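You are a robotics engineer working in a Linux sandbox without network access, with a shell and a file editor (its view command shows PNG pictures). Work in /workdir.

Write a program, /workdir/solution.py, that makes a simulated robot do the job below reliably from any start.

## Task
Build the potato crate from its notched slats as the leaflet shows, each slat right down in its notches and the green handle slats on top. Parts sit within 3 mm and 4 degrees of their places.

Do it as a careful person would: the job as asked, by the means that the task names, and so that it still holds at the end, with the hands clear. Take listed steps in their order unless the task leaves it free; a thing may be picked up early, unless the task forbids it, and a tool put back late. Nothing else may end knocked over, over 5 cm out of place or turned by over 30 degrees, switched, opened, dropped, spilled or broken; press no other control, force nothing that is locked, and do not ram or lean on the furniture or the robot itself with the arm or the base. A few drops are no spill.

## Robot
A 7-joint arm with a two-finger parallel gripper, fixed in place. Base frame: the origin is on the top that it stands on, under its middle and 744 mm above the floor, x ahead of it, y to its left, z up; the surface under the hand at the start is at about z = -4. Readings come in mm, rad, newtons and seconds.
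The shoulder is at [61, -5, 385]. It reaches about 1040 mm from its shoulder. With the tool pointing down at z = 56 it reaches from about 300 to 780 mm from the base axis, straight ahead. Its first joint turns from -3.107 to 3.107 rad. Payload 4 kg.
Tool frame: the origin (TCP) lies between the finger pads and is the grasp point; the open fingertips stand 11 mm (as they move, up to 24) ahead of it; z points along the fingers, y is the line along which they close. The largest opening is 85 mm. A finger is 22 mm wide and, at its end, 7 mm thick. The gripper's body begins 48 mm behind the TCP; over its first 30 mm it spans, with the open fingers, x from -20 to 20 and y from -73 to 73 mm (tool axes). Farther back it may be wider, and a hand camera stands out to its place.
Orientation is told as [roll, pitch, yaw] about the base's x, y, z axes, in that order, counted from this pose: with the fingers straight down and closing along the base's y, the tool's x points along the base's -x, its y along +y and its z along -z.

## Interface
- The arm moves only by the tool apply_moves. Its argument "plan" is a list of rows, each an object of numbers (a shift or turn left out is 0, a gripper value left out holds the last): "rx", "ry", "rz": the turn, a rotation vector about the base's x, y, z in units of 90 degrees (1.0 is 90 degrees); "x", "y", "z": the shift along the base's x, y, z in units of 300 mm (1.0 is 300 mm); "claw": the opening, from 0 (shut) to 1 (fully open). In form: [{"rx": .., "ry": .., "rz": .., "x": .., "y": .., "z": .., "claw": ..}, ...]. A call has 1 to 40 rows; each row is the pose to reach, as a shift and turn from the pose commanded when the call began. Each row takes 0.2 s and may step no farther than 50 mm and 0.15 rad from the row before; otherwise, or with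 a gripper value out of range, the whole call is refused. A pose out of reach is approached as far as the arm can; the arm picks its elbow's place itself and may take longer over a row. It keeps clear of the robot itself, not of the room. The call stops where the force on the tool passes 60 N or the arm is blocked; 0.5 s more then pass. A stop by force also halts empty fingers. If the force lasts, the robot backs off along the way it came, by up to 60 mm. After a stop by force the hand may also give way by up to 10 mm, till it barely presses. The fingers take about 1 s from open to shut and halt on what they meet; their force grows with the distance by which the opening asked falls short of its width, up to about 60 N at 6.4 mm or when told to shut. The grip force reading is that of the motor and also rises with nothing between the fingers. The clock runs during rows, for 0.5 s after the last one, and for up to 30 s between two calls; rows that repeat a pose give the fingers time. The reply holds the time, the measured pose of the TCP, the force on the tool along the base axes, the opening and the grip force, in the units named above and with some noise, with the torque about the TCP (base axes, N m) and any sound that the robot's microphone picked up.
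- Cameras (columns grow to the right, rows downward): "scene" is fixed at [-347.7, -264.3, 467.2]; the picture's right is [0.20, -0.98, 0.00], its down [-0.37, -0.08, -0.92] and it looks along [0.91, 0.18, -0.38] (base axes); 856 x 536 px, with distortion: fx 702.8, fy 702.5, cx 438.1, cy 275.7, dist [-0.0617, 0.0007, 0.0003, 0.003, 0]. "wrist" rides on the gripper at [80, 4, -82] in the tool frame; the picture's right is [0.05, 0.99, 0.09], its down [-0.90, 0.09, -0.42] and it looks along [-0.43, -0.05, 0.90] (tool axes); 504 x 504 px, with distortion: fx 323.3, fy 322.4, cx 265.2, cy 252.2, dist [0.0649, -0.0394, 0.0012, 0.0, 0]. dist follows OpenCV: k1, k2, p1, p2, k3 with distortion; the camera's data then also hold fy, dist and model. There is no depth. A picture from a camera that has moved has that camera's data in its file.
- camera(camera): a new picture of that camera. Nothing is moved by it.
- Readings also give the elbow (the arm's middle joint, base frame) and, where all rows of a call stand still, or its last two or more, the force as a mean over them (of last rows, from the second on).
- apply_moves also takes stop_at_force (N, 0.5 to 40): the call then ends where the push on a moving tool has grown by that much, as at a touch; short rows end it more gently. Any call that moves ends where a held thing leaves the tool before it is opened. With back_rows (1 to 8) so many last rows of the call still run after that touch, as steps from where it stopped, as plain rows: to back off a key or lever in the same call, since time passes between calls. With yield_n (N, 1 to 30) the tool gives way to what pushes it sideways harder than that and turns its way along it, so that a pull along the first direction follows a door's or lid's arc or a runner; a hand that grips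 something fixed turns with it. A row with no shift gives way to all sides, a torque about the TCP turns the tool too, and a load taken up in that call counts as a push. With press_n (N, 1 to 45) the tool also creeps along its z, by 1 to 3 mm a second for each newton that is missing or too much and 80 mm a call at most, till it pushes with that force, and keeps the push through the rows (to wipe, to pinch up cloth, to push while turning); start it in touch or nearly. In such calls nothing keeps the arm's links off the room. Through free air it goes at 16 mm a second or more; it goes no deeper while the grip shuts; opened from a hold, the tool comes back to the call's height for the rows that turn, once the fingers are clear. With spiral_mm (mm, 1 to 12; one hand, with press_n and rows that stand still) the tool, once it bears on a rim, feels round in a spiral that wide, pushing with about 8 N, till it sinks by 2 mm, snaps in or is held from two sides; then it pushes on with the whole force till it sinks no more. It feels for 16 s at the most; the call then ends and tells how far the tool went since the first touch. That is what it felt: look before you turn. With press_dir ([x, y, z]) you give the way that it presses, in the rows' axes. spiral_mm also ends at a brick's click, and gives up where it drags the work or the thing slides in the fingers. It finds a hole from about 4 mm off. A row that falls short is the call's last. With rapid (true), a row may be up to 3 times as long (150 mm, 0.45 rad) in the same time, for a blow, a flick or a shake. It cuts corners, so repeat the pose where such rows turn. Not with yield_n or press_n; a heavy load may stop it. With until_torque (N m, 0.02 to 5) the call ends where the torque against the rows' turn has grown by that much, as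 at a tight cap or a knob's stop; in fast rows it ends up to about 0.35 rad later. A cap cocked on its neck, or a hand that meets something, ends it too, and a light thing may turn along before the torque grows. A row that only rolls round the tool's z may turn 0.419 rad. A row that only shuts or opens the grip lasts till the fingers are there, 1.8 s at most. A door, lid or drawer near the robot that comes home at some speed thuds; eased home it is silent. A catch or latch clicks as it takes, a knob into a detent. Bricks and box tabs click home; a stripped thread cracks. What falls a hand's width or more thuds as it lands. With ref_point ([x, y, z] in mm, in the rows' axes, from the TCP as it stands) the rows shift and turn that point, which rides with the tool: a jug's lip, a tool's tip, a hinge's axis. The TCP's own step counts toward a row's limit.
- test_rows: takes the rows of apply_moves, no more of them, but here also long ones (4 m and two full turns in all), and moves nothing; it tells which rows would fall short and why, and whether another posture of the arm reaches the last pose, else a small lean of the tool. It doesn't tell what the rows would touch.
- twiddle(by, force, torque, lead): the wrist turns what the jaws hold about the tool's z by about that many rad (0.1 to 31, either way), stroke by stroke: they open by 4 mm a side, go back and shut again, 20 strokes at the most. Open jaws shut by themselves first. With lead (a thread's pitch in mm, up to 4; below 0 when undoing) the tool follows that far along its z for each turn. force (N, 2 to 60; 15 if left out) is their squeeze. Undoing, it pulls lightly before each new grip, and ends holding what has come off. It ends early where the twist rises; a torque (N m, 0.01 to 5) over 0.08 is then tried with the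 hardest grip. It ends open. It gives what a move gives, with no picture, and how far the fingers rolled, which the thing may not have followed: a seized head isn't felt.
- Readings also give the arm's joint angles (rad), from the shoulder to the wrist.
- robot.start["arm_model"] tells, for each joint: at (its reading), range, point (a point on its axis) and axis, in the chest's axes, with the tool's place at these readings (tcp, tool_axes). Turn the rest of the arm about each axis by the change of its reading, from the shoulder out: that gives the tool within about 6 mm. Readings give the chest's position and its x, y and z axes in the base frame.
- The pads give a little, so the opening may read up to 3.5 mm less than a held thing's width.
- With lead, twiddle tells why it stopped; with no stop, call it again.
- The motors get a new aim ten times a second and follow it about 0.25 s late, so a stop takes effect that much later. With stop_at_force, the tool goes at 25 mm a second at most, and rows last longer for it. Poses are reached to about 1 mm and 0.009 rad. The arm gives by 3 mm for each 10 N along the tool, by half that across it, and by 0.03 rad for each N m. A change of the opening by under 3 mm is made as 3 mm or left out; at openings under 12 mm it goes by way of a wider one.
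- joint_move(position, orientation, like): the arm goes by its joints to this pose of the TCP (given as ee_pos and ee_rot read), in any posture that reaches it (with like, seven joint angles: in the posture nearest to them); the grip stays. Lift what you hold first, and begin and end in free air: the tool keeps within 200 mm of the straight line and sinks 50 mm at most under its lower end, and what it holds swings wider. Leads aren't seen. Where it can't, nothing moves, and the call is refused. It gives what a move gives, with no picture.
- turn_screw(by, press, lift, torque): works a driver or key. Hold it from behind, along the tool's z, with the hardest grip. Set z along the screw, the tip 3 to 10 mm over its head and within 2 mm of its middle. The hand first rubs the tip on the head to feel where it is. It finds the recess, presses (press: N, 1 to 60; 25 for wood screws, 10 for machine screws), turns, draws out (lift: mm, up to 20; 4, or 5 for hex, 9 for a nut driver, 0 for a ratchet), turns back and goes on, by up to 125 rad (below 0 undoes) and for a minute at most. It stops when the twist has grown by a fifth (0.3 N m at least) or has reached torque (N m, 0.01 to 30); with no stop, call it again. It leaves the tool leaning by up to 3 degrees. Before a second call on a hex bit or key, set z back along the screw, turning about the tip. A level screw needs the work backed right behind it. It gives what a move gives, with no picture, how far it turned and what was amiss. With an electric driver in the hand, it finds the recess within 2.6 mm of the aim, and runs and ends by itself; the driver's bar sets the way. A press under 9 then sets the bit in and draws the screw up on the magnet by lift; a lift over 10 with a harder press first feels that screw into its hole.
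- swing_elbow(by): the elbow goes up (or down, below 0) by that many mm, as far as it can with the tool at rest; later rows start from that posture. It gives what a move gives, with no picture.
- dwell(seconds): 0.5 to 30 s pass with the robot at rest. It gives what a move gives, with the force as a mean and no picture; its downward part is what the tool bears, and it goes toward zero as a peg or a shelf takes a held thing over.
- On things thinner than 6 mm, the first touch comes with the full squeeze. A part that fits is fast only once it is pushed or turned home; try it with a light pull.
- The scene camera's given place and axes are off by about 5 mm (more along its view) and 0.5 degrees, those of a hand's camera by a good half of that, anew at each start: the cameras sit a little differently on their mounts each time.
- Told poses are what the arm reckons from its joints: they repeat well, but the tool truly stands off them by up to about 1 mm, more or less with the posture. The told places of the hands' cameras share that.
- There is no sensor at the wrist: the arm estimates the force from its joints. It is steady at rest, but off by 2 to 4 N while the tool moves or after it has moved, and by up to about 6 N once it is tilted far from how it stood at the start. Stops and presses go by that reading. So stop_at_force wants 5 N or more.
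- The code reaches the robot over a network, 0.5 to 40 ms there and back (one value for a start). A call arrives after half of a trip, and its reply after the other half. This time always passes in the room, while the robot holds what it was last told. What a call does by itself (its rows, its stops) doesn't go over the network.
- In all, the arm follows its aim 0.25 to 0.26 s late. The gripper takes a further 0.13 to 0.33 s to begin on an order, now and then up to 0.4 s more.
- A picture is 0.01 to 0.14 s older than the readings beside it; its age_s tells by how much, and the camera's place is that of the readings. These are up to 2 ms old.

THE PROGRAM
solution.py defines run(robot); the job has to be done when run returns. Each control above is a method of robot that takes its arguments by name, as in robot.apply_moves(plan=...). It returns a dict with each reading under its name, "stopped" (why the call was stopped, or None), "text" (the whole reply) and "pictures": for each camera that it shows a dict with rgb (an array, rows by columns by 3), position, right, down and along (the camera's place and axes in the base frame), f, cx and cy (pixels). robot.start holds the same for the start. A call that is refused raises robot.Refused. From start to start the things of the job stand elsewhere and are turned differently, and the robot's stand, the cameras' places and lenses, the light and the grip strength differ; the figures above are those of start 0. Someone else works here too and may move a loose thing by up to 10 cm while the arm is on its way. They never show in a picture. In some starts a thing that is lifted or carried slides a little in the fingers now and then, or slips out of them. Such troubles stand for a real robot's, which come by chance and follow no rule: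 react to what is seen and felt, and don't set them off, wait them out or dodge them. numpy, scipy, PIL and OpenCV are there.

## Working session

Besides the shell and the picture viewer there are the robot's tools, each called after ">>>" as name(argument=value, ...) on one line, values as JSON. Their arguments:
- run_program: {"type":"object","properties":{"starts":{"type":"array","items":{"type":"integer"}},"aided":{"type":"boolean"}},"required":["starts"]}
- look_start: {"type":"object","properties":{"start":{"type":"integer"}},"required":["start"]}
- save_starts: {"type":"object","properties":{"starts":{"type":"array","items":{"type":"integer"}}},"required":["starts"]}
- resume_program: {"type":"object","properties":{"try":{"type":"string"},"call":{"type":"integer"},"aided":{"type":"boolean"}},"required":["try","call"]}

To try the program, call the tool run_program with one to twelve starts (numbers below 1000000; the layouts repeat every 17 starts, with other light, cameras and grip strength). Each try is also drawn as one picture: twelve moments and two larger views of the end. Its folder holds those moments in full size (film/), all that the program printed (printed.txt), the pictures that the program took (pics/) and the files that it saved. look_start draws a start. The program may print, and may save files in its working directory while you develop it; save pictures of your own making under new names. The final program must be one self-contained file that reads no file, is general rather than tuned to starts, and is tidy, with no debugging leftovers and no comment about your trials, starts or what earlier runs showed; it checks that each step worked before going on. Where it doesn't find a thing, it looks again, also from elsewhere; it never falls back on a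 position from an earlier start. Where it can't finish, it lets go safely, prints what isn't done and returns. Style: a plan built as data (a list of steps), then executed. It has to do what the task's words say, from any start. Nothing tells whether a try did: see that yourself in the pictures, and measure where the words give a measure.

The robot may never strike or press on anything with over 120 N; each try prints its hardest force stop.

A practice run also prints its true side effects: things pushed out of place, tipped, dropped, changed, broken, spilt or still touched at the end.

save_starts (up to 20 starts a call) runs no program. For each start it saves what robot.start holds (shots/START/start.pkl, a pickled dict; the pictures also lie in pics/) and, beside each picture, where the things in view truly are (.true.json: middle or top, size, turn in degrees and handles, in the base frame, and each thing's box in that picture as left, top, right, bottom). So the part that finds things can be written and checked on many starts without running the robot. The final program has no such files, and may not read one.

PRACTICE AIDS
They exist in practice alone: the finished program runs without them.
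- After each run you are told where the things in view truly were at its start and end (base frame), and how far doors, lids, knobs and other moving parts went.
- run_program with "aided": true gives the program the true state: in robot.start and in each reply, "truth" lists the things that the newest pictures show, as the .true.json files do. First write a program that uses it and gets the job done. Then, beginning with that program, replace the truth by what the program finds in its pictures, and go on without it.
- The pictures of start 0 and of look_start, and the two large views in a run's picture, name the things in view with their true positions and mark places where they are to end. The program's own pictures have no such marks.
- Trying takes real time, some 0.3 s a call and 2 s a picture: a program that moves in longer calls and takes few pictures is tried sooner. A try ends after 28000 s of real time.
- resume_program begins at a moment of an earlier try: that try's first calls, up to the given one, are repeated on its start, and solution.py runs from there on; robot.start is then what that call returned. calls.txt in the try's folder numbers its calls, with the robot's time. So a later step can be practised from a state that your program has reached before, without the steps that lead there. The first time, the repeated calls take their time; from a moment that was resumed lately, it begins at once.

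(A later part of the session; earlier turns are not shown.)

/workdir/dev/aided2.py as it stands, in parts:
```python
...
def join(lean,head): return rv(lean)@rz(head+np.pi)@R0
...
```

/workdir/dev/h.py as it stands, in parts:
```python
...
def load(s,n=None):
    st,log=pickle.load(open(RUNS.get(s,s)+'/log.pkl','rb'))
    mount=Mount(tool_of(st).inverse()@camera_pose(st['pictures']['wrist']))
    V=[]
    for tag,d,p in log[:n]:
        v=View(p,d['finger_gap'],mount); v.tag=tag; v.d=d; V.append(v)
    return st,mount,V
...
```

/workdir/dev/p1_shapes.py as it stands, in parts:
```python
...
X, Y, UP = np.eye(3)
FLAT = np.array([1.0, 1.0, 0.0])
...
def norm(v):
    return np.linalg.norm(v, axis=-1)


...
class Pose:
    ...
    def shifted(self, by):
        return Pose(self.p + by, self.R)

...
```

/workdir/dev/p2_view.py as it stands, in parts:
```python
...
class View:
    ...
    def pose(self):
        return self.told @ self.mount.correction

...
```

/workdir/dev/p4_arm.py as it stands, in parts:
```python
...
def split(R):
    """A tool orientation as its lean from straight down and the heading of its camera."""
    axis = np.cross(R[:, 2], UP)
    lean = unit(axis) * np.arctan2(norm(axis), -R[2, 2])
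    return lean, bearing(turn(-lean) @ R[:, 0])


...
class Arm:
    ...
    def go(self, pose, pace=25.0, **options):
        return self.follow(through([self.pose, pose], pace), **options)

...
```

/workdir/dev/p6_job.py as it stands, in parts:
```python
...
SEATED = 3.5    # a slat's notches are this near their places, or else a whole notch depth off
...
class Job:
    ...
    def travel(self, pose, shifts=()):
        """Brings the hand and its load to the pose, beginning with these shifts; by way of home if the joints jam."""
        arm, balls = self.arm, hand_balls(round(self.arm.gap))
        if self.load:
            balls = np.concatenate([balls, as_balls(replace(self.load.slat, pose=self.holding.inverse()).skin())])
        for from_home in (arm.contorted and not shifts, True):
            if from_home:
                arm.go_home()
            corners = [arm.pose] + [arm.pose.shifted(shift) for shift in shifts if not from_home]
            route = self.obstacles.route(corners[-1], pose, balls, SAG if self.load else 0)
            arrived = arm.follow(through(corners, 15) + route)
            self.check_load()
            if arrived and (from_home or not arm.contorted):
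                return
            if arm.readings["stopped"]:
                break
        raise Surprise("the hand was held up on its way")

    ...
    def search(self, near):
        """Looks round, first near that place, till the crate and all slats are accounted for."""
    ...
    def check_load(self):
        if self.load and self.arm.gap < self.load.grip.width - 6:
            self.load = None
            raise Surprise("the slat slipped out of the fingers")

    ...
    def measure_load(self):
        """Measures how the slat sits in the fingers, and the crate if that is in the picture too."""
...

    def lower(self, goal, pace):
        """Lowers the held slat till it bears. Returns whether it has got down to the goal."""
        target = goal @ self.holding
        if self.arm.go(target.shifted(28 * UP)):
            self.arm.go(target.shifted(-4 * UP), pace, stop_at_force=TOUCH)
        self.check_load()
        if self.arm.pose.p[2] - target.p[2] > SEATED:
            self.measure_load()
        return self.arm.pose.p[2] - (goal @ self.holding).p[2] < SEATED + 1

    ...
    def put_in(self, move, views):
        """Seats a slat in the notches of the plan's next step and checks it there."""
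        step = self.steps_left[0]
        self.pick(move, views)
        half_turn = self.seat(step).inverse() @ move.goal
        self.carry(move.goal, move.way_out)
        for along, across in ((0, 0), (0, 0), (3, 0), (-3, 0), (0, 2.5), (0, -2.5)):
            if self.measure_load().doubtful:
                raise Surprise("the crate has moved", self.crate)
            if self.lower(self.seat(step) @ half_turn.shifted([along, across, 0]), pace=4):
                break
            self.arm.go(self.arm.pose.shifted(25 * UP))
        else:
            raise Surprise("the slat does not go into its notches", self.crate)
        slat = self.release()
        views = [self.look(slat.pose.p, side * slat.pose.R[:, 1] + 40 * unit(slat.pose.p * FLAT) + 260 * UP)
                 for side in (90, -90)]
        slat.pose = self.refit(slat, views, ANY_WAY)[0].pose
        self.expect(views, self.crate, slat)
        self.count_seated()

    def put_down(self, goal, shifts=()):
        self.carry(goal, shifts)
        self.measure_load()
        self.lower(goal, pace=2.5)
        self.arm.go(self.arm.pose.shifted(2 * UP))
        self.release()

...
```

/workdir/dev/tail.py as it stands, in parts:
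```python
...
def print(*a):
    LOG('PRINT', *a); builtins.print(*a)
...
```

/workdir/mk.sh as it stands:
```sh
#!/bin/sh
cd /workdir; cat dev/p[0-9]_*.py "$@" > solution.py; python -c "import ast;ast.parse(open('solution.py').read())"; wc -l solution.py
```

```bash
cd /workdir && cat > dev/chk.py <<'E'
import pickle,sys,glob,numpy as np
np.set_printoptions(suppress=True,precision=1,linewidth=200)
for d in sorted(glob.glob('/workdir/runs/%s_start*'%sys.argv[1]),key=lambda d:int(d.split('start')[1])):
    try: st,log=pickle.load(open(d+'/log.pkl','rb'))
    except Exception as e: print(d,e); continue
    T=max((r['truth'] or [] for _,r,_ in log[-4:]),key=len)
    b=[t for t in T if t['name']=='slatted bottom']
    if not b: print(d,'no truth'); continue
    b=b[0]; s=b['size'][0]/262; c=np.array(b['centre'])
    b0=[t for t in st['truth'] if t['name']=='slatted bottom'][0]
    L={}
    for t in T:
        if t['name'].endswith('slat'):
            z=(t['centre'][2]-c[2])/s-(6 if 'handle' in t['name'] else 0)
            L.setdefault(round(z/28),[]).append(np.array(t['centre'])-c-[0,0,s*(28*round(z/28)+(6 if 'handle' in t['name'] else 0))])
    print(d[14:],'moved',(c-b0['centre'])[:2],' '.join(f"L{k}x{len(v)}{np.mean(v,0)[:2]}" for k,v in sorted(L.items())),'maxdz %.1f'%max(abs(x[2]) for v in L.values() for x in v))
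E
python dev/chk.py 010; grep -A16 "> lower" runs/010_start5/log.txt | cut -c1-170 | sed -n 1,18p;  grep -A2 "> lower" runs/010_start5/log.txt | grep apply | cut -c1-90; grep "MISPL" runs/010_start*/log.txt | awk '{printf "%s ",$4}'
```

```text
010_start2 moved [1. 0.] L1x2[0.5 0. ] L2x2[1.5 0. ] L3x2[ 1.5 -0.5] L4x2[1.5 0. ] L5x2[ 2.  -0.5] maxdz 0.7
010_start3 moved [2. 0.] L1x2[ 1.  -0.5] L2x2[1. 0.] L3x2[1. 0.] L4x2[1.5 0. ] L5x2[1.  0.5] maxdz 0.5
010_start4 moved [2. 1.] L1x2[-0.5  0.5] L2x2[0.  0.5] L3x2[0.5 1. ] L4x2[0.5 1.5] L5x2[0.5 1. ] maxdz 0.9
010_start5 moved [ 2. -2.] L1x2[0.5 0. ] L2x2[1.  0.5] L3x2[1.5 0. ] L4x2[2. 0.] L5x2[2. 0.] maxdz 0.6
010_start6 moved [4. 1.] L1x2[0.5 0.5] L2x2[0.5 0. ] L3x2[0.5 0. ] L4x2[0. 0.] L5x2[ 0.5 -0.5] maxdz 0.8
010_start7 moved [ 1. -1.] L1x2[1. 0.] L2x2[1. 0.] L3x2[1.  0.5] L4x2[1. 1.] L5x2[1. 1.] maxdz 0.7
   17 > lower P[ 442.8 -276.4   20.9]
   17     #42 apply 1 [459.4, -287.2, 61.6] F [ 1. -1. -0.] gap 14.8 q [-0.5  0.9  0.2  1.7 -0.4  0.5  0.3] t 85.7  
   17     #43 apply 13 [461.0, -288.6, 33.4] F [-1.  0.  6.] gap 14.8 q [-0.5  1.   0.2  1.7 -0.4  0.5  0.3] t 88.8  
   17 < lower True
   17     #44 apply 1 [460.5, -288.3, 33.4] F [ 1. -1.  1.] gap 14.8 q [-0.5  1.   0.2  1.7 -0.4  0.5  0.3] t 89.5  
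   17 > release
   17     #45 apply 1 [459.2, -287.9, 32.5] F [ 1. -0.  0.] gap 25.6 q [-0.5  1.   0.2  1.7 -0.4  0.5  0.3] t 90.7  
   17     #46 apply 4 [459.5, -287.9, 87.7] F [-0. -2. -1.] gap 25.6 q [-0.5  0.9  0.3  1.7 -0.3  0.6  0.3] t 92.0  
   17 < release long[ 444.1 -277.2   20.2] yaw-35.6 up[0.01 0.   1.  ]
   17 > examine short[409.6  72.   32.2] yaw54.7 up[0. 0. 1.]
   17     #47 apply 17 [379.4, 22.4, 247.8] F [ 1. -2. -0.] gap 25.6 q [-0.4  0.3 -0.4  2.2 -0.1  0.6  1.2] t 96.0  
   17     #48 apply 1 [379.0, 22.5, 247.8] F [ 3. -1. -0.] gap 85.2 q [-0.4  0.3 -0.4  2.2 -0.1  0.6  1.2] t 97.5  
   17     #49 picture v17
   17 > review [v17] short[409.6  72.   32.2] yaw54.7 up[0. 0. 1.]
   17   refit short [ 0.2  0.3 -0. ] (short[409.8  72.3  32.2] yaw54.6 up[0. 0. 1.], <n60 e0.91 x0.87 c0.00>)
   17 < review []
   17 < examine [v17]
--
   17     #42 apply 1 [459.4, -287.2, 61.6] F [ 1. -1. -0.] gap 14.8 q [-0.5  0.9  0.2  1.
   17     #43 apply 13 [461.0, -288.6, 33.4] F [-1.  0.  6.] gap 14.8 q [-0.5  1.   0.2  1
   17     #57 apply 1 [641.0, -92.3, 103.7] F [1. 0. 2.] gap 14.8 q [-0.2  1.  -0.1  1.3  
   17     #58 apply 9 [642.1, -93.8, 75.4] F [-1.  0.  5.] gap 14.8 q [-0.2  1.  -0.1  1.3
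   18     #75 apply 1 [457.0, 38.9, 105.1] F [ 3. -0. -2.] gap 14.8 q [ 0.   0.7 -0.1  2. 
   18     #76 apply 8 [456.8, 38.9, 75.4] F [ 0. -1.  3.] gap 14.8 q [ 0.   0.8 -0.1  2.  
   18     #93 apply 1 [610.7, 22.7, 132.7] F [ 1. -2. -1.] gap 14.8 q [ 0.2  0.9  0.4  1.5
   18     #94 apply 9 [610.7, 24.0, 104.9] F [-0. -2.  7.] gap 14.8 q [ 0.2  0.9  0.4  1.5
   19     #112 apply 1 [521.8, -101.2, 132.7] F [ 1.  0. -2.] gap 14.8 q [-0.1  0.7  0.1  
   19     #113 apply 8 [522.8, -102.1, 105.8] F [ 1. -0.  0.] gap 14.8 q [-0.1  0.8  0.1  
   19     #130 apply 1 [644.2, -93.0, 163.6] F [ 1. -0. -1.] gap 14.8 q [-0.3  0.9 -0.2  1
   19     #131 apply 9 [644.8, -92.1, 134.7] F [-2.  2.  7.] gap 14.8 q [-0.2  1.  -0.2  1
   19     #148 apply 1 [456.9, 37.9, 166.0] F [ 1. -1. -1.] gap 14.8 q [-0.1  0.6 -0.2  2.
   19     #149 apply 9 [457.7, 37.1, 137.7] F [0. 0. 1.] gap 14.8 q [-0.   0.6 -0.2  2.   
   20     #167 apply 1 [612.4, 22.6, 192.9] F [ 1. -1. -2.] gap 14.8 q [ 0.2  0.8  0.3  1.
   20     #168 apply 8 [613.9, 23.3, 164.1] F [-3. -0.  6.] gap 14.8 q [ 0.2  0.8  0.3  1.
   20     #185 apply 1 [523.8, -101.9, 196.1] F [ 1. -2. -1.] gap 14.8 q [ 0.2  0.6  0.5  
   20     #186 apply 9 [524.2, -101.2, 169.7] F [3. 0. 0.] gap 14.8 q [ 0.2  0.6  0.5  2. 
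   21     #203 apply 1 [651.6, -81.8, 239.8] F [-0. -0. -0.] gap 14.4 q [-0.   0.8  0.2  1
   21     #204 apply 9 [652.8, -81.9, 210.4] F [-1. -0.  4.] gap 14.4 q [-0.   0.9  0.2  1
   21     #221 apply 1 [465.0, 47.3, 234.9] F [ 2. -2. -1.] gap 14.4 q [ 0.2  0.4  0.1  1.
   21     #222 apply 8 [465.6, 47.5, 207.3] F [-1. -0. -0.] gap 14.4 q [ 0.2  0.5  0.1  1.
0.4 0.7 0.5 0.6 0.5 1.1 0.7 0.7 1.0 1.1 0.6 0.3 0.4 0.5 1.2 0.7 0.8 0.5 1.3 1.1 0.4 1.0 0.5 0.4 0.7 1.0 0.8 1.1 0.6 1.0 0.7 0.5 0.6 0.6 1.1 0.9 0.9 0.8 0.7 0.8 1.4 0.4 1.0 0.6 1.5 111.6 0.7 231.8 1.4 1.2 1.1 160.0 0.9 0.8 0.7 0.5 0.7 0.7 1.5 0.9 0.6 1.0 1.1 
```

```bash
cd /workdir && head -c 1500 runs/010_start5/calls.txt; echo; python - <<'E'
import re,glob,numpy as np
np.set_printoptions(suppress=True,precision=2,linewidth=200)
G=[];Dn=[];Rl=[]
for f in glob.glob('runs/010_start*/log.txt'):
    L=open(f).read().split('\n'); prev=None; tag=''
    for l in L:
        m=re.search(r'#\d+ (apply|joint) (\d+) \[(.*?)\]',l)
        if '> ' in l[:9]: tag=l.split()[2]; k=0
        if m:
            p=np.array(eval(m[3])); k+=1
            if prev is not None:
                r=p[:2]/np.linalg.norm(p[:2]); d=p-prev; d=[d[:2]@r,np.cross(r,d[:2]),d[2]]
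                if tag=='lower' and k==2: Dn.append(d)
                elif tag=='release' and k==1: Rl.append(d)
                elif m[2]=='1' and np.linalg.norm(d)<4: G.append(d)
            prev=p
        elif not tag: k=0
for n,a in (('grip-only',G),('descent',Dn),('release',Rl)): a=np.array(a); print(n,len(a),a.mean(0),a.std(0))
E
```

```text
1 1.3 s apply_moves
2 9.1 s joint_move
3 12.4 s apply_moves
4 12.4 s camera
5 15.2 s apply_moves
6 15.2 s camera
7 18.2 s apply_moves
8 18.2 s camera
9 20.9 s apply_moves
10 20.9 s camera
11 28.0 s apply_moves
12 28.0 s camera
13 30.2 s apply_moves
14 30.2 s camera
15 31.9 s apply_moves
16 31.9 s camera
17 34.0 s apply_moves
18 34.1 s camera
19 36.2 s apply_moves
20 36.2 s camera
21 38.3 s apply_moves
22 38.3 s camera
23 40.4 s apply_moves
24 40.4 s camera
25 42.5 s apply_moves
26 42.5 s camera
27 47.3 s apply_moves
28 47.3 s camera
29 52.2 s apply_moves
30 53.7 s apply_moves
31 53.7 s camera
32 71.0 s apply_moves
33 71.7 s apply_moves
34 71.7 s camera
35 73.5 s apply_moves
36 76.0 s apply_moves
37 76.0 s camera
38 78.9 s apply_moves
39 80.7 s apply_moves
40 85.0 s apply_moves
41 85.0 s camera
42 85.7 s apply_moves
43 88.8 s apply_moves
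44 89.5 s apply_moves
45 90.7 s apply_moves
46 92.0 s apply_moves
47 96.0 s apply_moves
48 97.5 s apply_moves
49 97.5 s camera
50 99.1 s apply_moves
51 101.4 s apply_moves
52 101.4 s camera
53 104.3 s apply_moves
54 106.0 s apply_moves
55 110.0 s apply_moves
56 110.0 s camera
57 110.7 s apply_moves
58 113.0 s apply_moves
59 114.6 s apply_moves
60 115.9 s apply_moves
61 118.8 s apply_moves
62 120.3 s apply_moves
63 120.3 s camera
64 122.5 s apply_moves
65 122.5 s camera
66 126.6 s apply_moves
67 126.6 s camera
68 128.2 s apply_moves
69 130.5 s apply_moves
70 130.5 s camera
71 133.5 s apply_moves
72 135.2 s apply_moves
73 137.5 s apply_moves
74 Traceback (most recent call last):
  File "<stdin>", line 10, in <module>
NameError: name 'k' is not defined
```

```bash
cd /workdir && python - <<'E' 2>&1 | grep -v Warn
import re,glob,numpy as np
np.set_printoptions(suppress=True,precision=2,linewidth=200)
G=[];Dn=[];Rl=[]
for f in glob.glob('runs/010_start*/log.txt'):
    L=open(f).read().split('\n'); prev=None; tag='';k=0
    for l in L:
        m=re.search(r'#\d+ (apply|joint) (\d+) \[(.*?)\]',l)
        if '> ' in l[:9]: tag=l.split()[2]; k=0
        if m:
            p=np.array(eval(m[3])); k+=1
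            if prev is not None:
                r=p[:2]/np.linalg.norm(p[:2]); d=p-prev; d=[d[:2]@r,r[0]*d[1]-r[1]*d[0],d[2]]
                if tag=='lower' and k==2: Dn.append(d)
                elif tag=='release' and k==1: Rl.append(d)
                elif m[2]=='1' and np.linalg.norm(d)<4: G.append(d)
            prev=p
for n,a in (('grip-only',G),('descent',Dn),('release',Rl)): a=np.array(a); print(n,len(a),a.mean(0),a.std(0))
E
```

```text
grip-only 200 [0.02 0.01 0.05] [0.25 0.24 0.47]
descent 67 [  0.65  -0.01 -27.33] [0.74 0.73 3.19]
release 62 [-0.07 -0.01 -0.06] [0.26 0.17 0.14]
```

```bash
cd /workdir && cat > solution.py <<'E'
import numpy as np
def run(robot):
    np.set_printoptions(suppress=True,precision=1,linewidth=200)
    p0=np.array(robot.start['ee_pos']); c=p0.copy(); out=[]
    for d in [(0,0,0),(1,0,0),(1,0,0),(-1,0,0),(0,.5,0),(0,.5,0),(0,-2,0),(0,0,0),(0,0,-18),(0,0,0),(0,0,-30),(1,0,0),(-1,0,0),(0,0,30),(30,0,0),(0,30,0),(0,0,-18),(0,0,0),(0,0,-30),(-1,0,0),(0,1,0),(0,0,2),(0,0,-2),(0,0,5),(0,0,-5)]:
        n=8 if d[2]==-30 else 1
        r=robot.apply_moves(plan=[dict(x=d[0]/300*k/n,y=d[1]/300*k/n,z=d[2]/300*k/n) for k in range(1,n+1)],**(dict(stop_at_force=10) if n>1 else {})); c+=d
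        print(d,np.array(r['ee_pos'])-c,np.array(r['ee_rot'])*1000)
E
```

```text
(no output)
```

>>> run_program(starts=[1], aided=true)

```text
start 1: the program ran to its end; ended at 22 s after 25 calls; force stops 0; side effects: none; picture: runs/011_start1/film.png
truly, at the start (base frame, mm): slatted bottom middle [510.0, 15.0, 24.0], turned -36.0 degrees; short slat middle [259.0, 199.0, 24.0], turned 54.0 degrees; short slat middle [303.0, 178.0, 24.0], turned 46.0 degrees; long slat middle [722.0, -277.0, 24.0], turned -126.0 degrees; long slat middle [710.0, -207.0, 24.0], turned -124.0 degrees; short slat middle [331.0, 147.0, 24.0], turned 54.0 degrees; short slat middle [366.0, 121.0, 24.0], turned 54.0 degrees; long slat middle [676.0, -142.0, 24.0], turned 54.0 degrees; long slat middle [641.0, -116.0, 24.0], turned 54.0 degrees; handle slat middle [223.0, 226.0, 30.0], turned 54.0 degrees; handle slat middle [432.0, -91.0, 30.0], turned -36.0 degrees; leaflet middle [664.0, 214.0, 123.0], turned -38.0 degrees; crate parts board middle [493.0, -8.0, -4.0], turned -36.0 degrees
truly, at the end (base frame, mm): slatted bottom middle [510.0, 15.0, 24.0], turned -36.0 degrees; short slat middle [259.0, 199.0, 24.0], turned 54.0 degrees; short slat middle [303.0, 178.0, 24.0], turned 46.0 degrees; long slat middle [722.0, -277.0, 24.0], turned -126.0 degrees; long slat middle [710.0, -207.0, 24.0], turned -124.0 degrees; short slat middle [331.0, 147.0, 24.0], turned 54.0 degrees; short slat middle [366.0, 121.0, 24.0], turned 54.0 degrees; long slat middle [676.0, -142.0, 24.0], turned 54.0 degrees; long slat middle [641.0, -116.0, 24.0], turned 54.0 degrees; handle slat middle [223.0, 226.0, 30.0], turned 54.0 degrees; handle slat middle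 [432.0, -91.0, 30.0], turned -36.0 degrees; leaflet middle [664.0, 214.0, 123.0], turned -38.0 degrees; crate parts board middle [493.0, -8.0, -4.0], turned -36.0 degrees
(0, 0, 0) [-0.1  0.2  0. ] [ 0. -2.  0.]
(1, 0, 0) [0.  0.4 0.3] [ 0. -2.  0.]
(1, 0, 0) [-0.2  0.8 -0.2] [ 0. -2.  0.]
(-1, 0, 0) [-0.3  0.3 -0.3] [ 0. -2.  0.]
(0, 0.5, 0) [-0.2 -0.1 -0.2] [ 0. -2.  0.]
(0, 0.5, 0) [-0.4  0.4 -0.2] [ 0. -2.  0.]
(0, -2, 0) [ 0.3 -0.3 -0.4] [ 0. -2. -2.]
(0, 0, 0) [ 0.2 -0.2 -0.3] [ 0. -2.  0.]
(0, 0, -18) [-0.8  0.   0.1] [-2.  0.  0.]
(0, 0, 0) [-0.7 -0.1  0.5] [ 0. -2.  0.]
(0, 0, -30) [0.3 0.  0.2] [ 0. -2.  0.]
(1, 0, 0) [0.4 0.3 0.4] [ 0. -2.  0.]
(-1, 0, 0) [0.2 0.1 0. ] [ 0. -2.  0.]
(0, 0, 30) [-0.2 -0.2  0.5] [ 0. -4.  0.]
(30, 0, 0) [-0.2  0.2 -0.4] [0. 2. 0.]
(0, 30, 0) [-0.4  0.2  0.1] [-1.  0. -2.]
(0, 0, -18) [-0.2 -0.1 -0.2] [ 0. -2.  0.]
(0, 0, 0) [-0.4 -0.2  0.1] [ 0. -2.  0.]
(0, 0, -30) [-0.4  0.2  0.2] [0. 0. 0.]
(-1, 0, 0) [-0.3  0.   0. ] [ 0. -2.  0.]
(0, 1, 0) [-0.5  0.2  0. ] [ 0. -2.  0.]
(0, 0, 2) [-0.2  0.1  0.2] [ 0. -2.  0.]
(0, 0, -2) [-0.2  0.4  0.1] [ 0. -2.  0.]
(0, 0, 5) [-0.7  0.  -0.1] [ 0. -2. -2.]
(0, 0, -5) [-0.2 -0.1 -0.2] [ 0. -2.  0.]
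```

```bash
cd /workdir && cat > dev/ed.py <<'E'
def sub(f,a,b):
    import glob
    f=glob.glob('/workdir/dev/%s*.py'%f)[0]
    s=open(f).read(); assert s.count(a)==1,(f,a,s.count(a)); open(f,'w').write(s.replace(a,b))
E
python - <<'E'
exec(open('/workdir/dev/ed.py').read())
sub('p6','''    def lower(self, goal, pace):
        """Lowers the held slat till it bears. Returns whether it has got down to the goal."""''','''    def lower(self, goal, pace, ease):
        """Lowers the held slat till it bears, then eases off. Returns whether it has got down to the goal."""''')
sub('p6','''        self.check_load()
        if self.arm.pose.p[2] - target.p[2] > SEATED:
            self.measure_load()
        return self.arm.pose.p[2] - (goal @ self.holding).p[2] < SEATED + 1
''','''        touch = self.arm.pose.p[2]
        self.arm.go(Pose(target.p * FLAT + (touch + ease) * UP, target.R))
        self.check_load()
        if touch - target.p[2] > SEATED:
            self.measure_load()
        return touch - (goal @ self.holding).p[2] < SEATED + 1
''')
sub('p6',"pace=4):","pace=4, ease=0.5):")
sub('p6','''        self.lower(goal, pace=2.5)
        self.arm.go(self.arm.pose.shifted(2 * UP))
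''','''        self.lower(goal, pace=2.5, ease=2)
''')
E
./mk.sh dev/tail.py; grep -B3 -A1 "PRINT Look" runs/010_start6/log.txt | cut -c1-200; grep "< search" runs/010_start6/log.txt | cut -c1-700
```

```text
1618 solution.py
   32     #128 apply 7 [334.0, 151.7, 42.6] F [ 2. -0. -0.] gap 31.9 q [ 0.4  0.8 -0.1  2.3  0.   0.1  0.5] t 241.9  
   32     #129 apply 1 [334.0, 151.6, 42.5] F [ 1. -0.  0.] gap 13.2 q [ 0.4  0.8 -0.1  2.3  0.   0.1  0.5] t 243.7  
   32     #130 apply 13 [470.4, 53.7, 170.7] F [ 1. -0.  1.] gap 0.0 q [ 0.1  0.6 -0.1  1.9  0.1  0.6  0.8] t 246.3 stopped in row 11: the held thing left the tool; the commanded pose is now the measu
   32 PRINT Looking again: the slat slipped out of the fingers.
   32 > free_hand
--
   34     #167 apply 7 [756.2, -218.1, 41.5] F [ 0. -0.  1.] gap 31.7 q [-0.1  1.4  0.6  0.6 -0.6  1.2 -1.7] t 306.8  
   34     #168 apply 1 [756.4, -218.1, 41.9] F [-0. -0.  2.] gap 13.2 q [-0.1  1.4  0.6  0.6 -0.6  1.2 -1.7] t 308.5  
   34     #169 apply 18 [734.7, -175.0, 116.0] F [-1.  1.  0.] gap 0.0 q [-0.   1.2  0.6  0.8 -0.6  1.2 -1.4] t 310.4 stopped in row 6: the held thing left the tool; the commanded pose is now the meas
   34 PRINT Looking again: the slat slipped out of the fingers.
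   34 > free_hand
--
   35     #242 apply 7 [307.3, 187.5, 52.6] F [ 1. -2. -2.] gap 28.8 q [ 0.6  0.8 -0.   2.3  0.4  0.  -0.1] t 437.1  
   36     #243 apply 1 [307.2, 187.5, 52.7] F [-0. -2. -2.] gap 12.7 q [ 0.6  0.8 -0.   2.3  0.4  0.  -0.1] t 438.8  
   36     #244 apply 16 [460.9, 76.4, 215.7] F [ 1. -2. -1.] gap 0.0 q [-0.1  0.5 -0.4  1.9  0.3  0.8  0.5] t 441.9 stopped in row 13: the held thing left the tool; the commanded pose is now the measu
   36 PRINT Looking again: the slat slipped out of the fingers.
   36 > free_hand
   33 < search ([], 5, [crate[577.  -23.    9.3] yaw-35.9 up[-0. -0.  1.], handle[ 493.1 -135.7   35.6] yaw143.8 up[-0.  0.  1.], handle[298.6 177.8  35.5] yaw-126.2 up[-0.  0.  1.], long[ 768.1 -202.7   29.7] yaw-126.2 up[0.01 0.   1.  ], long[ 802.5 -227.8   29.5] yaw-126.2 up[0. 0. 1.], short[435.7  82.9  29. ] yaw-127.4 up[ 0.   -0.01  1.  ]])
   34 < search ([], 6, [crate[577.  -22.6   9. ] yaw-35.9 up[-0. -0.  1.], handle[ 493.1 -135.7   35.6] yaw143.8 up[-0.  0.  1.], handle[298.6 177.8  35.5] yaw-126.2 up[-0.  0.  1.], long[ 802.5 -227.8   29.5] yaw-126.2 up[0. 0. 1.], long[ 758.5 -182.9   30.1] yaw-119.4 up[ 0. -0.  1.]])
   36 < search ([], 9, [crate[578.4 -23.1   9.2] yaw-36.1 up[-0. -0.  1.], handle[425.5  88.6  35. ] yaw-127.0 up[0. 0. 1.]])
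   36 < search ([], 10, [crate[577.9 -22.9   8.6] yaw-36.2 up[-0. -0.  1.]])
```

>>> run_program(starts=[8,9,10,11,12,13,14,15,16,17], aided=true)

```text
start 8: the program ran to its end; ended at 410 s after 235 calls; force stops 0; side effects: none; picture: runs/012_start8/film.png
truly, at the start (base frame, mm): slatted bottom middle [574.0, -39.0, 33.0], turned -37.0 degrees; short slat middle [332.0, 142.0, 33.0], turned 53.0 degrees; short slat middle [367.0, 116.0, 33.0], turned 53.0 degrees; long slat middle [864.0, -291.0, 33.0], turned 53.0 degrees; long slat middle [767.0, -220.0, 33.0], turned 53.0 degrees; short slat middle [401.0, 91.0, 33.0], turned 53.0 degrees; short slat middle [408.0, 41.0, 33.0], turned 49.0 degrees; long slat middle [732.0, -194.0, 33.0], turned 53.0 degrees; long slat middle [698.0, -168.0, 33.0], turned 53.0 degrees; handle slat middle [298.0, 168.0, 40.0], turned 53.0 degrees; handle slat middle [493.0, -146.0, 40.0], turned -37.0 degrees; leaflet middle [708.0, 181.0, 131.0], turned -35.0 degrees; crate parts board middle [556.0, -62.0, 4.0], turned -37.0 degrees
truly, at the end (base frame, mm): slatted bottom middle [574.0, -39.0, 33.0], turned -37.0 degrees; short slat middle [483.0, 30.0, 123.0], turned 53.0 degrees; short slat middle [665.0, -106.0, 123.0], turned 53.0 degrees; long slat middle [528.0, -100.0, 152.0], turned 143.0 degrees; long slat middle [620.0, 23.0, 152.0], turned 143.0 degrees; short slat middle [483.0, 30.0, 63.0], turned 53.0 degrees; short slat middle [665.0, -106.0, 63.0], turned 53.0 degrees; long slat middle [528.0, -99.0, 93.0], turned -37.0 degrees; long slat middle [620.0, 23.0, 93.0], turned -37.0 degrees; handle slat middle [483.0, 30.0, 188.0], turned 53.0 degrees; handle slat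 middle [665.0, -106.0, 188.0], turned 53.0 degrees; crate parts board middle [556.0, -62.0, 4.0], turned -37.0 degrees; leaflet middle [708.0, 181.0, 131.0], turned -35.0 degrees
The crate is built.

start 9: the program ran to its end; ended at 495 s after 301 calls; force stops 0; side effects: none; picture: runs/012_start9/film.png
truly, at the start (base frame, mm): slatted bottom middle [538.0, -35.0, 29.0], turned -143.0 degrees; short slat middle [782.0, 148.0, 29.0], turned -53.0 degrees; short slat middle [747.0, 122.0, 29.0], turned -53.0 degrees; long slat middle [272.0, -196.0, 29.0], turned -53.0 degrees; long slat middle [307.0, -170.0, 29.0], turned -53.0 degrees; short slat middle [712.0, 96.0, 29.0], turned -53.0 degrees; short slat middle [677.0, 70.0, 29.0], turned -53.0 degrees; long slat middle [342.0, -144.0, 29.0], turned -53.0 degrees; long slat middle [376.0, -118.0, 29.0], turned -53.0 degrees; handle slat middle [816.0, 174.0, 35.0], turned -53.0 degrees; handle slat middle [455.0, 76.0, 35.0], turned -143.0 degrees; crate parts board middle [520.0, -11.0, 3.0], turned -143.0 degrees; leaflet middle [712.0, -222.0, 129.0], turned -144.0 degrees
truly, at the end (base frame, mm): slatted bottom middle [539.0, -35.0, 29.0], turned -143.0 degrees; short slat middle [619.0, 26.0, 108.0], turned -53.0 degrees; short slat middle [459.0, -95.0, 108.0], turned -53.0 degrees; long slat middle [499.0, 20.0, 134.0], turned 37.0 degrees; long slat middle [580.0, -88.0, 134.0], turned 37.0 degrees; short slat middle [619.0, 26.0, 55.0], turned -53.0 degrees; short slat middle [459.0, -95.0, 55.0], turned -53.0 degrees; long slat middle [498.0, 19.0, 82.0], turned 37.0 degrees; long slat middle [580.0, -89.0, 82.0], turned 37.0 degrees; handle slat middle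 [619.0, 26.0, 166.0], turned 127.0 degrees; handle slat middle [459.0, -95.0, 166.0], turned 127.0 degrees; crate parts board middle [520.0, -11.0, 3.0], turned -143.0 degrees; leaflet middle [712.0, -222.0, 129.0], turned -144.0 degrees
Looking again: the slat slipped out of the fingers.
Looking again: the slat slipped out of the fingers.
The crate is built.

start 10: the program ran to its end; ended at 481 s after 270 calls; force stops 0; side effects: none; picture: runs/012_start10/film.png
truly, at the start (base frame, mm): slatted bottom middle [511.0, 91.0, 28.0], turned 47.0 degrees; short slat middle [741.0, 335.0, 28.0], turned -42.0 degrees; short slat middle [711.0, 302.0, 28.0], turned -42.0 degrees; long slat middle [256.0, -60.0, 28.0], turned 140.0 degrees; long slat middle [331.0, -75.0, 28.0], turned -42.0 degrees; short slat middle [682.0, 270.0, 28.0], turned -42.0 degrees; short slat middle [652.0, 237.0, 28.0], turned -42.0 degrees; long slat middle [360.0, -42.0, 28.0], turned -42.0 degrees; long slat middle [390.0, -9.0, 28.0], turned -42.0 degrees; handle slat middle [770.0, 368.0, 34.0], turned -42.0 degrees; handle slat middle [432.0, 198.0, 34.0], turned -132.0 degrees; leaflet middle [741.0, -57.0, 129.0], turned -132.0 degrees
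truly, at the end (base frame, mm): slatted bottom middle [513.0, 92.0, 28.0], turned 47.0 degrees; short slat middle [582.0, 165.0, 107.0], turned -43.0 degrees; short slat middle [445.0, 18.0, 107.0], turned -43.0 degrees; long slat middle [464.0, 138.0, 133.0], turned -133.0 degrees; long slat middle [563.0, 46.0, 133.0], turned 47.0 degrees; short slat middle [582.0, 165.0, 54.0], turned -43.0 degrees; short slat middle [445.0, 18.0, 54.0], turned -43.0 degrees; long slat middle [464.0, 138.0, 81.0], turned 47.0 degrees; long slat middle [563.0, 46.0, 81.0], turned 47.0 degrees; handle slat middle [582.0, 165.0, 165.0], turned -43.0 degrees; handle slat middle [444.0, 19.0, 165.0], turned 137.0 degrees; leaflet middle [741.0, -57.0, 129.0], turned -132.0 degrees; crate parts board middle [512.0, 125.0, 2.0], turned -132.0 degrees
The crate is built.

start 11: the program ran to its end; ended at 388 s after 236 calls; force stops 0; side effects: none; picture: runs/012_start11/film.png
truly, at the start (base frame, mm): slatted bottom middle [546.0, 209.0, 29.0], turned -13.0 degrees; short slat middle [238.0, 282.0, 29.0], turned 77.0 degrees; short slat middle [281.0, 272.0, 29.0], turned 77.0 degrees; long slat middle [886.0, 118.0, 29.0], turned 69.0 degrees; long slat middle [808.0, 117.0, 29.0], turned 77.0 degrees; short slat middle [325.0, 261.0, 29.0], turned 77.0 degrees; short slat middle [369.0, 251.0, 29.0], turned 77.0 degrees; long slat middle [764.0, 127.0, 29.0], turned 77.0 degrees; long slat middle [720.0, 137.0, 29.0], turned 77.0 degrees; handle slat middle [194.0, 292.0, 35.0], turned 77.0 degrees; handle slat middle [514.0, 75.0, 35.0], turned -13.0 degrees; leaflet middle [607.0, 452.0, 127.0], turned -15.0 degrees; crate parts board middle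 [539.0, 180.0, 0.0], turned -13.0 degrees
truly, at the end (base frame, mm): slatted bottom middle [547.0, 209.0, 29.0], turned -13.0 degrees; short slat middle [440.0, 234.0, 116.0], turned 77.0 degrees; short slat middle [656.0, 183.0, 116.0], turned 77.0 degrees; long slat middle [530.0, 136.0, 145.0], turned -13.0 degrees; long slat middle [565.0, 282.0, 145.0], turned 167.0 degrees; short slat middle [439.0, 234.0, 58.0], turned 77.0 degrees; short slat middle [656.0, 183.0, 58.0], turned 77.0 degrees; long slat middle [531.0, 136.0, 87.0], turned 167.0 degrees; long slat middle [565.0, 281.0, 87.0], turned -13.0 degrees; handle slat middle [439.0, 234.0, 180.0], turned 77.0 degrees; handle slat middle [656.0, 183.0, 180.0], turned 77.0 degrees; crate parts board middle [539.0, 180.0, 0.0], turned -13.0 degrees
The crate is built.

start 12: the program ran to its end; ended at 389 s after 235 calls; force stops 0; side effects: none; picture: runs/012_start12/film.png
truly, at the start (base frame, mm): slatted bottom middle [549.0, 2.0, 28.0], turned -149.0 degrees; short slat middle [818.0, 163.0, 28.0], turned -59.0 degrees; short slat middle [780.0, 140.0, 28.0], turned -59.0 degrees; long slat middle [214.0, -194.0, 28.0], turned -80.0 degrees; long slat middle [300.0, -115.0, 28.0], turned -59.0 degrees; short slat middle [742.0, 117.0, 28.0], turned -59.0 degrees; short slat middle [703.0, 94.0, 28.0], turned -59.0 degrees; long slat middle [338.0, -92.0, 28.0], turned -59.0 degrees; long slat middle [377.0, -69.0, 28.0], turned -59.0 degrees; handle slat middle [857.0, 186.0, 35.0], turned -59.0 degrees; handle slat middle [482.0, 114.0, 35.0], turned -149.0 degrees; leaflet middle [678.0, -201.0, 127.0], turned -150.0 degrees; crate parts board middle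 [535.0, 26.0, 0.0], turned -149.0 degrees
truly, at the end (base frame, mm): slatted bottom middle [549.0, 1.0, 28.0], turned -149.0 degrees; short slat middle [644.0, 58.0, 114.0], turned -59.0 degrees; short slat middle [456.0, -55.0, 114.0], turned -59.0 degrees; long slat middle [511.0, 64.0, 143.0], turned 31.0 degrees; long slat middle [588.0, -62.0, 143.0], turned 31.0 degrees; short slat middle [643.0, 58.0, 57.0], turned -59.0 degrees; short slat middle [455.0, -56.0, 57.0], turned -59.0 degrees; long slat middle [511.0, 65.0, 86.0], turned 31.0 degrees; long slat middle [587.0, -62.0, 86.0], turned 31.0 degrees; handle slat middle [644.0, 58.0, 178.0], turned -59.0 degrees; handle slat middle [456.0, -56.0, 178.0], turned 121.0 degrees; crate parts board middle [535.0, 26.0, 0.0], turned -149.0 degrees; leaflet middle [678.0, -201.0, 127.0], turned -150.0 degrees
The crate is built.

start 13: the program ran to its end; ended at 484 s after 281 calls; force stops 0; side effects: none; picture: runs/012_start13/film.png
truly, at the start (base frame, mm): slatted bottom middle [522.0, 135.0, 33.0], turned -130.0 degrees; short slat middle [731.0, 380.0, 33.0], turned -40.0 degrees; short slat middle [701.0, 345.0, 33.0], turned -40.0 degrees; long slat middle [274.0, -133.0, 33.0], turned 107.0 degrees; long slat middle [319.0, -61.0, 33.0], turned -40.0 degrees; short slat middle [671.0, 310.0, 33.0], turned -40.0 degrees; short slat middle [642.0, 275.0, 33.0], turned -40.0 degrees; long slat middle [349.0, -26.0, 33.0], turned -40.0 degrees; long slat middle [378.0, 9.0, 33.0], turned -40.0 degrees; handle slat middle [760.0, 415.0, 39.0], turned -40.0 degrees; handle slat middle [423.0, 219.0, 39.0], turned -130.0 degrees; crate parts board middle [501.0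, 153.0, 5.0], turned -130.0 degrees; leaflet middle [661.0, -72.0, 131.0], turned -129.0 degrees
truly, at the end (base frame, mm): slatted bottom middle [524.0, 135.0, 33.0], turned -130.0 degrees; short slat middle [594.0, 218.0, 118.0], turned 140.0 degrees; short slat middle [455.0, 53.0, 118.0], turned -40.0 degrees; long slat middle [469.0, 183.0, 146.0], turned -130.0 degrees; long slat middle [580.0, 89.0, 146.0], turned 50.0 degrees; short slat middle [594.0, 218.0, 61.0], turned -40.0 degrees; short slat middle [454.0, 53.0, 61.0], turned -40.0 degrees; long slat middle [469.0, 182.0, 89.0], turned 50.0 degrees; long slat middle [580.0, 89.0, 89.0], turned 50.0 degrees; handle slat middle [594.0, 219.0, 180.0], turned -40.0 degrees; handle slat middle [455.0, 53.0, 180.0], turned 140.0 degrees; leaflet middle [661.0, -72.0, 131.0], turned -129.0 degrees; crate parts board middle [501.0, 153.0, 5.0], turned -130.0 degrees
Looking again: the slat slipped out of the fingers.
The crate is built.

start 14: the program ran to its end; ended at 452 s after 262 calls; force stops 0; side effects: none; picture: runs/012_start14/film.png
truly, at the start (base frame, mm): slatted bottom middle [573.0, -37.0, 35.0], turned -34.0 degrees; short slat middle [300.0, 119.0, 35.0], turned 61.0 degrees; short slat middle [348.0, 115.0, 35.0], turned 56.0 degrees; long slat middle [823.0, -240.0, 35.0], turned 56.0 degrees; long slat middle [786.0, -214.0, 35.0], turned 56.0 degrees; short slat middle [385.0, 90.0, 35.0], turned 56.0 degrees; short slat middle [422.0, 65.0, 35.0], turned 56.0 degrees; long slat middle [749.0, -189.0, 35.0], turned 56.0 degrees; long slat middle [711.0, -164.0, 35.0], turned 56.0 degrees; handle slat middle [273.0, 166.0, 41.0], turned 56.0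 degrees; handle slat middle [500.0, -145.0, 41.0], turned -34.0 degrees
truly, at the end (base frame, mm): slatted bottom middle [571.0, -36.0, 35.0], turned -34.0 degrees; short slat middle [476.0, 28.0, 124.0], turned 56.0 degrees; short slat middle [665.0, -98.0, 124.0], turned 56.0 degrees; long slat middle [529.0, -98.0, 153.0], turned 146.0 degrees; long slat middle [614.0, 28.0, 153.0], turned 146.0 degrees; short slat middle [476.0, 28.0, 64.0], turned 56.0 degrees; short slat middle [665.0, -99.0, 64.0], turned 56.0 degrees; long slat middle [528.0, -99.0, 94.0], turned 146.0 degrees; long slat middle [613.0, 28.0, 94.0], turned -34.0 degrees; handle slat middle [477.0, 28.0, 189.0], turned 56.0 degrees; handle slat middle [665.0, -98.0, 189.0], turned 56.0 degrees; crate parts board middle [557.0, -60.0, 5.0], turned -34.0 degrees; leaflet middle [699.0, 180.0, 132.0], turned -35.0 degrees
Looking again: a part (short) is not where it was.
Looking again: a part (short) is not where it was.
The crate is built.

start 15: the program ran to its end; ended at 437 s after 255 calls; force stops 0; side effects: none; picture: runs/012_start15/film.png
truly, at the start (base frame, mm): slatted bottom middle [553.0, -17.0, 23.0], turned -147.0 degrees; short slat middle [815.0, 153.0, 23.0], turned -57.0 degrees; short slat middle [778.0, 129.0, 23.0], turned -57.0 degrees; long slat middle [192.0, -167.0, 23.0], turned 122.0 degrees; long slat middle [309.0, -140.0, 23.0], turned -57.0 degrees; short slat middle [740.0, 104.0, 23.0], turned -57.0 degrees; short slat middle [703.0, 80.0, 23.0], turned -57.0 degrees; long slat middle [346.0, -116.0, 23.0], turned -57.0 degrees; long slat middle [384.0, -92.0, 23.0], turned -57.0 degrees; handle slat middle [852.0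, 177.0, 29.0], turned -57.0 degrees; handle slat middle [480.0, 96.0, 29.0], turned -147.0 degrees; crate parts board middle [538.0, 8.0, -4.0], turned -147.0 degrees
truly, at the end (base frame, mm): slatted bottom middle [554.0, -17.0, 23.0], turned -147.0 degrees; short slat middle [642.0, 40.0, 105.0], turned -57.0 degrees; short slat middle [467.0, -73.0, 105.0], turned -57.0 degrees; long slat middle [517.0, 43.0, 132.0], turned -147.0 degrees; long slat middle [593.0, -75.0, 132.0], turned 33.0 degrees; short slat middle [642.0, 40.0, 51.0], turned -57.0 degrees; short slat middle [467.0, -73.0, 51.0], turned -57.0 degrees; long slat middle [517.0, 42.0, 78.0], turned 33.0 degrees; long slat middle [592.0, -76.0, 78.0], turned 33.0 degrees; handle slat middle [643.0, 40.0, 166.0], turned -57.0 degrees; handle slat middle [467.0, -72.0, 166.0], turned 123.0 degrees; crate parts board middle [538.0, 8.0, -4.0], turned -147.0 degrees; leaflet middle [663.0, -232.0, 123.0], turned -147.0 degrees
Looking again: the slat slipped out of the fingers.
The crate is built.

start 16: the program ran to its end; ended at 391 s after 234 calls; force stops 0; side effects: none; picture: runs/012_start16/film.png
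truly, at the start (base frame, mm): slatted bottom middle [578.0, 17.0, 33.0], turned -34.0 degrees; short slat middle [325.0, 188.0, 33.0], turned 56.0 degrees; short slat middle [361.0, 164.0, 33.0], turned 56.0 degrees; long slat middle [821.0, -270.0, 33.0], turned -124.0 degrees; long slat middle [818.0, -160.0, 33.0], turned -131.0 degrees; short slat middle [397.0, 139.0, 33.0], turned 56.0 degrees; short slat middle [433.0, 115.0, 33.0], turned 56.0 degrees; long slat middle [748.0, -130.0, 33.0], turned 56.0 degrees; long slat middle [677.0, -161.0, 33.0], turned 59.0 degrees; handle slat middle [289.0, 212.0, 40.0], turned 56.0 degrees; handle slat middle [505.0, -91.0, 40.0], turned -34.0 degrees; crate parts board middle [563.0, -6.0, 5.0], turned -34.0 degrees
truly, at the end (base frame, mm): slatted bottom middle [580.0, 17.0, 33.0], turned -34.0 degrees; short slat middle [489.0, 79.0, 121.0], turned 56.0 degrees; short slat middle [674.0, -45.0, 121.0], turned 56.0 degrees; long slat middle [539.0, -45.0, 150.0], turned -34.0 degrees; long slat middle [623.0, 80.0, 150.0], turned 146.0 degrees; short slat middle [488.0, 79.0, 62.0], turned 56.0 degrees; short slat middle [673.0, -45.0, 62.0], turned 56.0 degrees; long slat middle [539.0, -45.0, 92.0], turned -34.0 degrees; long slat middle [623.0, 79.0, 92.0], turned -34.0 degrees; handle slat middle [489.0, 80.0, 185.0], turned 56.0 degrees; handle slat middle [674.0, -45.0, 185.0], turned 56.0 degrees; crate parts board middle [563.0, -6.0, 5.0], turned -34.0 degrees; leaflet middle [718.0, 213.0, 132.0], turned -34.0 degrees
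The crate is built.

start 17: the program ran to its end; ended at 485 s after 275 calls; force stops 0; side effects: none; picture: runs/012_start17/film.png
truly, at the start (base frame, mm): slatted bottom middle [535.0, 64.0, 30.0], turned -129.0 degrees; short slat middle [783.0, 271.0, 30.0], turned -48.0 degrees; short slat middle [751.0, 242.0, 30.0], turned -48.0 degrees; long slat middle [211.0, -190.0, 3.0], turned 130.0 degrees; long slat middle [324.0, -135.0, 30.0], turned 146.0 degrees; short slat middle [700.0, 242.0, 30.0], turned 127.0 degrees; short slat middle [686.0, 184.0, 30.0], turned -48.0 degrees; long slat middle [370.0, -59.0, 30.0], turned -48.0 degrees; long slat middle [402.0, -30.0, 30.0], turned -48.0 degrees; handle slat middle [816.0, 300.0, 36.0], turned -48.0 degrees; handle slat middle [463.0, 171.0, 36.0], turned -138.0 degrees; crate parts board middle [536.0, 90.0, 1.0], turned -138.0 degrees
truly, at the end (base frame, mm): slatted bottom middle [535.0, 64.0, 30.0], turned -129.0 degrees; short slat middle [604.0, 151.0, 116.0], turned -39.0 degrees; short slat middle [467.0, -22.0, 116.0], turned -39.0 degrees; long slat middle [477.0, 111.0, 145.0], turned -128.0 degrees; long slat middle [594.0, 18.0, 145.0], turned -128.0 degrees; short slat middle [604.0, 151.0, 59.0], turned 141.0 degrees; short slat middle [466.0, -22.0, 59.0], turned -39.0 degrees; long slat middle [477.0, 111.0, 87.0], turned 51.0 degrees; long slat middle [594.0, 18.0, 87.0], turned 51.0 degrees; handle slat middle [604.0, 151.0, 180.0], turned -38.0 degrees; handle slat middle [467.0, -22.0, 180.0], turned 142.0 degrees; leaflet middle [708.0, -127.0, 128.0], turned -138.0 degrees; crate parts board middle [536.0, 90.0, 1.0], turned -138.0 degrees
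The crate is built.
```

```bash
cd /workdir && python dev/chk.py 012; grep -B9 "PRINT Look" runs/012_start14/log.txt | grep -v "#.*apply" | cut -c1-200; for s in 9 10 13 14 15 17; do echo == $s; grep -E "> (search|put_down|drag)|< survey|PRINT" runs/012_start$s/log.txt | cut -c1-130; done
```

```text
012_start8 moved [0. 0.] L1x2[0. 1.] L2x2[0. 1.] L3x2[0. 1.] L4x2[0.  0.5] L5x2[0. 1.] maxdz 0.5
012_start9 moved [1. 0.] L1x2[0.  0.5] L2x2[0. 0.] L3x2[0.  0.5] L4x2[0.5 1. ] L5x2[0.  0.5] maxdz 0.4
012_start10 moved [2. 1.] L1x2[ 0.5 -0.5] L2x2[0.5 0. ] L3x2[ 0.5 -0.5] L4x2[0.5 0. ] L5x2[0. 0.] maxdz 0.4
012_start11 moved [1. 0.] L1x2[ 0.5 -0.5] L2x2[ 1.  -0.5] L3x2[ 1.  -0.5] L4x2[0.5 0. ] L5x2[ 0.5 -0.5] maxdz 0.6
012_start12 moved [ 0. -1.] L1x2[0. 0.] L2x2[0.  0.5] L3x2[1.  0.5] L4x2[0.5 0. ] L5x2[1. 0.] maxdz 0.5
012_start13 moved [2. 0.] L1x2[0.  0.5] L2x2[0.5 0.5] L3x2[0.5 0.5] L4x2[0.5 1. ] L5x2[0.5 1. ] maxdz 0.7
012_start14 moved [-2.  1.] L1x2[-0.5  0.5] L2x2[-0.5  0.5] L3x2[-0.5  1. ] L4x2[0.5 1. ] L5x2[0. 1.] maxdz 0.9
012_start15 moved [1. 0.] L1x2[0.5 0.5] L2x2[0.5 0. ] L3x2[0.5 0.5] L4x2[1. 1.] L5x2[1. 1.] maxdz 0.9
012_start16 moved [2. 0.] L1x2[0.5 0. ] L2x2[1. 0.] L3x2[1.5 0. ] L4x2[1.  0.5] L5x2[1.5 0.5] maxdz 0.6
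012_start17 moved [0. 0.] L1x2[0.  0.5] L2x2[0.5 0.5] L3x2[0.5 0.5] L4x2[0.5 0.5] L5x2[0.5 0.5] maxdz 1.0
   34   MISPLACED 0.8
   34 > count_seated
   34 < count_seated 1
   34 > examine short[384.3  90.2  34.4] yaw-124.0 up[ 0. -0.  1.]
   35     #53 picture v19
   35 > review [v19] short[384.3  90.2  34.4] yaw-124.0 up[ 0. -0.  1.]
   35   refit short [-0.  -0.   0.2] (short[384.2  90.2  34.5] yaw-124.1 up[-0. -0.  1.], <n61 e0.58 x0.75 c0.00>)
   35 < review [short[384.3  90.2  34.4] yaw-124.0 up[ 0. -0.  1.]]
   35 PRINT Looking again: a part (short) is not where it was.
--
   37   MISPLACED 0.9
   37 > count_seated
   37 < count_seated 4
   37 > examine short[346.8 115.6  34.6] yaw-124.0 up[-0. -0.  1.]
   37     #124 picture v39
   37 > review [v39] short[346.8 115.6  34.6] yaw-124.0 up[-0. -0.  1.]
   37   refit short [-0.1 -0.5  0.1] (short[346.8 115.   34.7] yaw-124.0 up[-0.   -0.01  1.  ], <n58 e0.58 x0.76 c0.00>)
   37 < review [short[346.8 115.6  34.6] yaw-124.0 up[-0. -0.  1.]]
   37 PRINT Looking again: a part (short) is not where it was.
== 9
   18 < survey (np.float64(0.9377590507435543), array([0.57, 1.94, 0.52]), array([396.  , 157.  ,   5.75]), 10, [crate[537.7 -34.8
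   21 PRINT Looking again: the slat slipped out of the fingers.
   21 > search [ 415.2 -148.2  195.2]
   23 PRINT Looking again: the slat slipped out of the fingers.
   23 > search [721.4  88.4 167.7]
   25 > put_down P[472.1 254.2  86.7] [array([ 0.,  0., 20.])]
   25 > search [539.36 -34.35   8.45]
   25 PRINT The crate is built.
== 10
   36 < survey (np.float64(0.9389496432429588), array([-0.81, -3.1 , -1.22]), array([401.  , 155.  ,   5.75]), 9, [crate[510.8  90
   36 > search [510.82  90.6    6.89]
   77 > search [513.34  91.89   7.38]
   77 PRINT The crate is built.
== 13
   29 < survey (np.float64(1.009747160625849), array([-2.64, -1.07, -2.31]), array([418.  , 148.  ,   5.75]), 10, [crate[521.9 134
   31 PRINT Looking again: the slat slipped out of the fingers.
   31 > search [632.  263.4 159.9]
   35 > put_down P[401.3 395.6  95.9] [array([ 0.,  0., 20.])]
   37 > search [524.35 135.76  10.68]
   37 PRINT The crate is built.
== 14
   34 < survey (np.float64(1.0599947293185192), array([1.11, 4.58, 3.82]), array([412.  , 149.  ,   5.75]), 10, [crate[572.2 -36.5
   35 PRINT Looking again: a part (short) is not where it was.
   35 > search [384.25  90.2   34.37]
   37 PRINT Looking again: a part (short) is not where it was.
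   37 > search [346.83 115.55  34.57]
   40 > search [570.32 -34.7   11.  ]
   40 PRINT The crate is built.
== 15
   38 < survey (np.float64(0.9726546388110379), array([-1.75,  3.99, -2.25]), array([384.  , 153.  ,   5.75]), 10, [crate[553.  -1
   42 PRINT Looking again: the slat slipped out of the fingers.
   42 > search [773.2 111.3 145.2]
   43 > search [554.7  -16.04   1.75]
   43 PRINT The crate is built.
== 17
   34 < survey (np.float64(1.0333347959842571), array([ 2.19, -0.37,  2.32]), array([395.  , 158.  ,   5.75]), 10, [crate[534.4  6
   34 > put_down P[418.7 311.4  24.6] [array([ 0.,  0., 20.])]
   40 > put_down P[552.5 431.7 131.1] [array([0., 0., 6.]), array([ -0., -60.,   6.])]
   41 > search [535.43  64.75   7.29]
   41 PRINT The crate is built.
```

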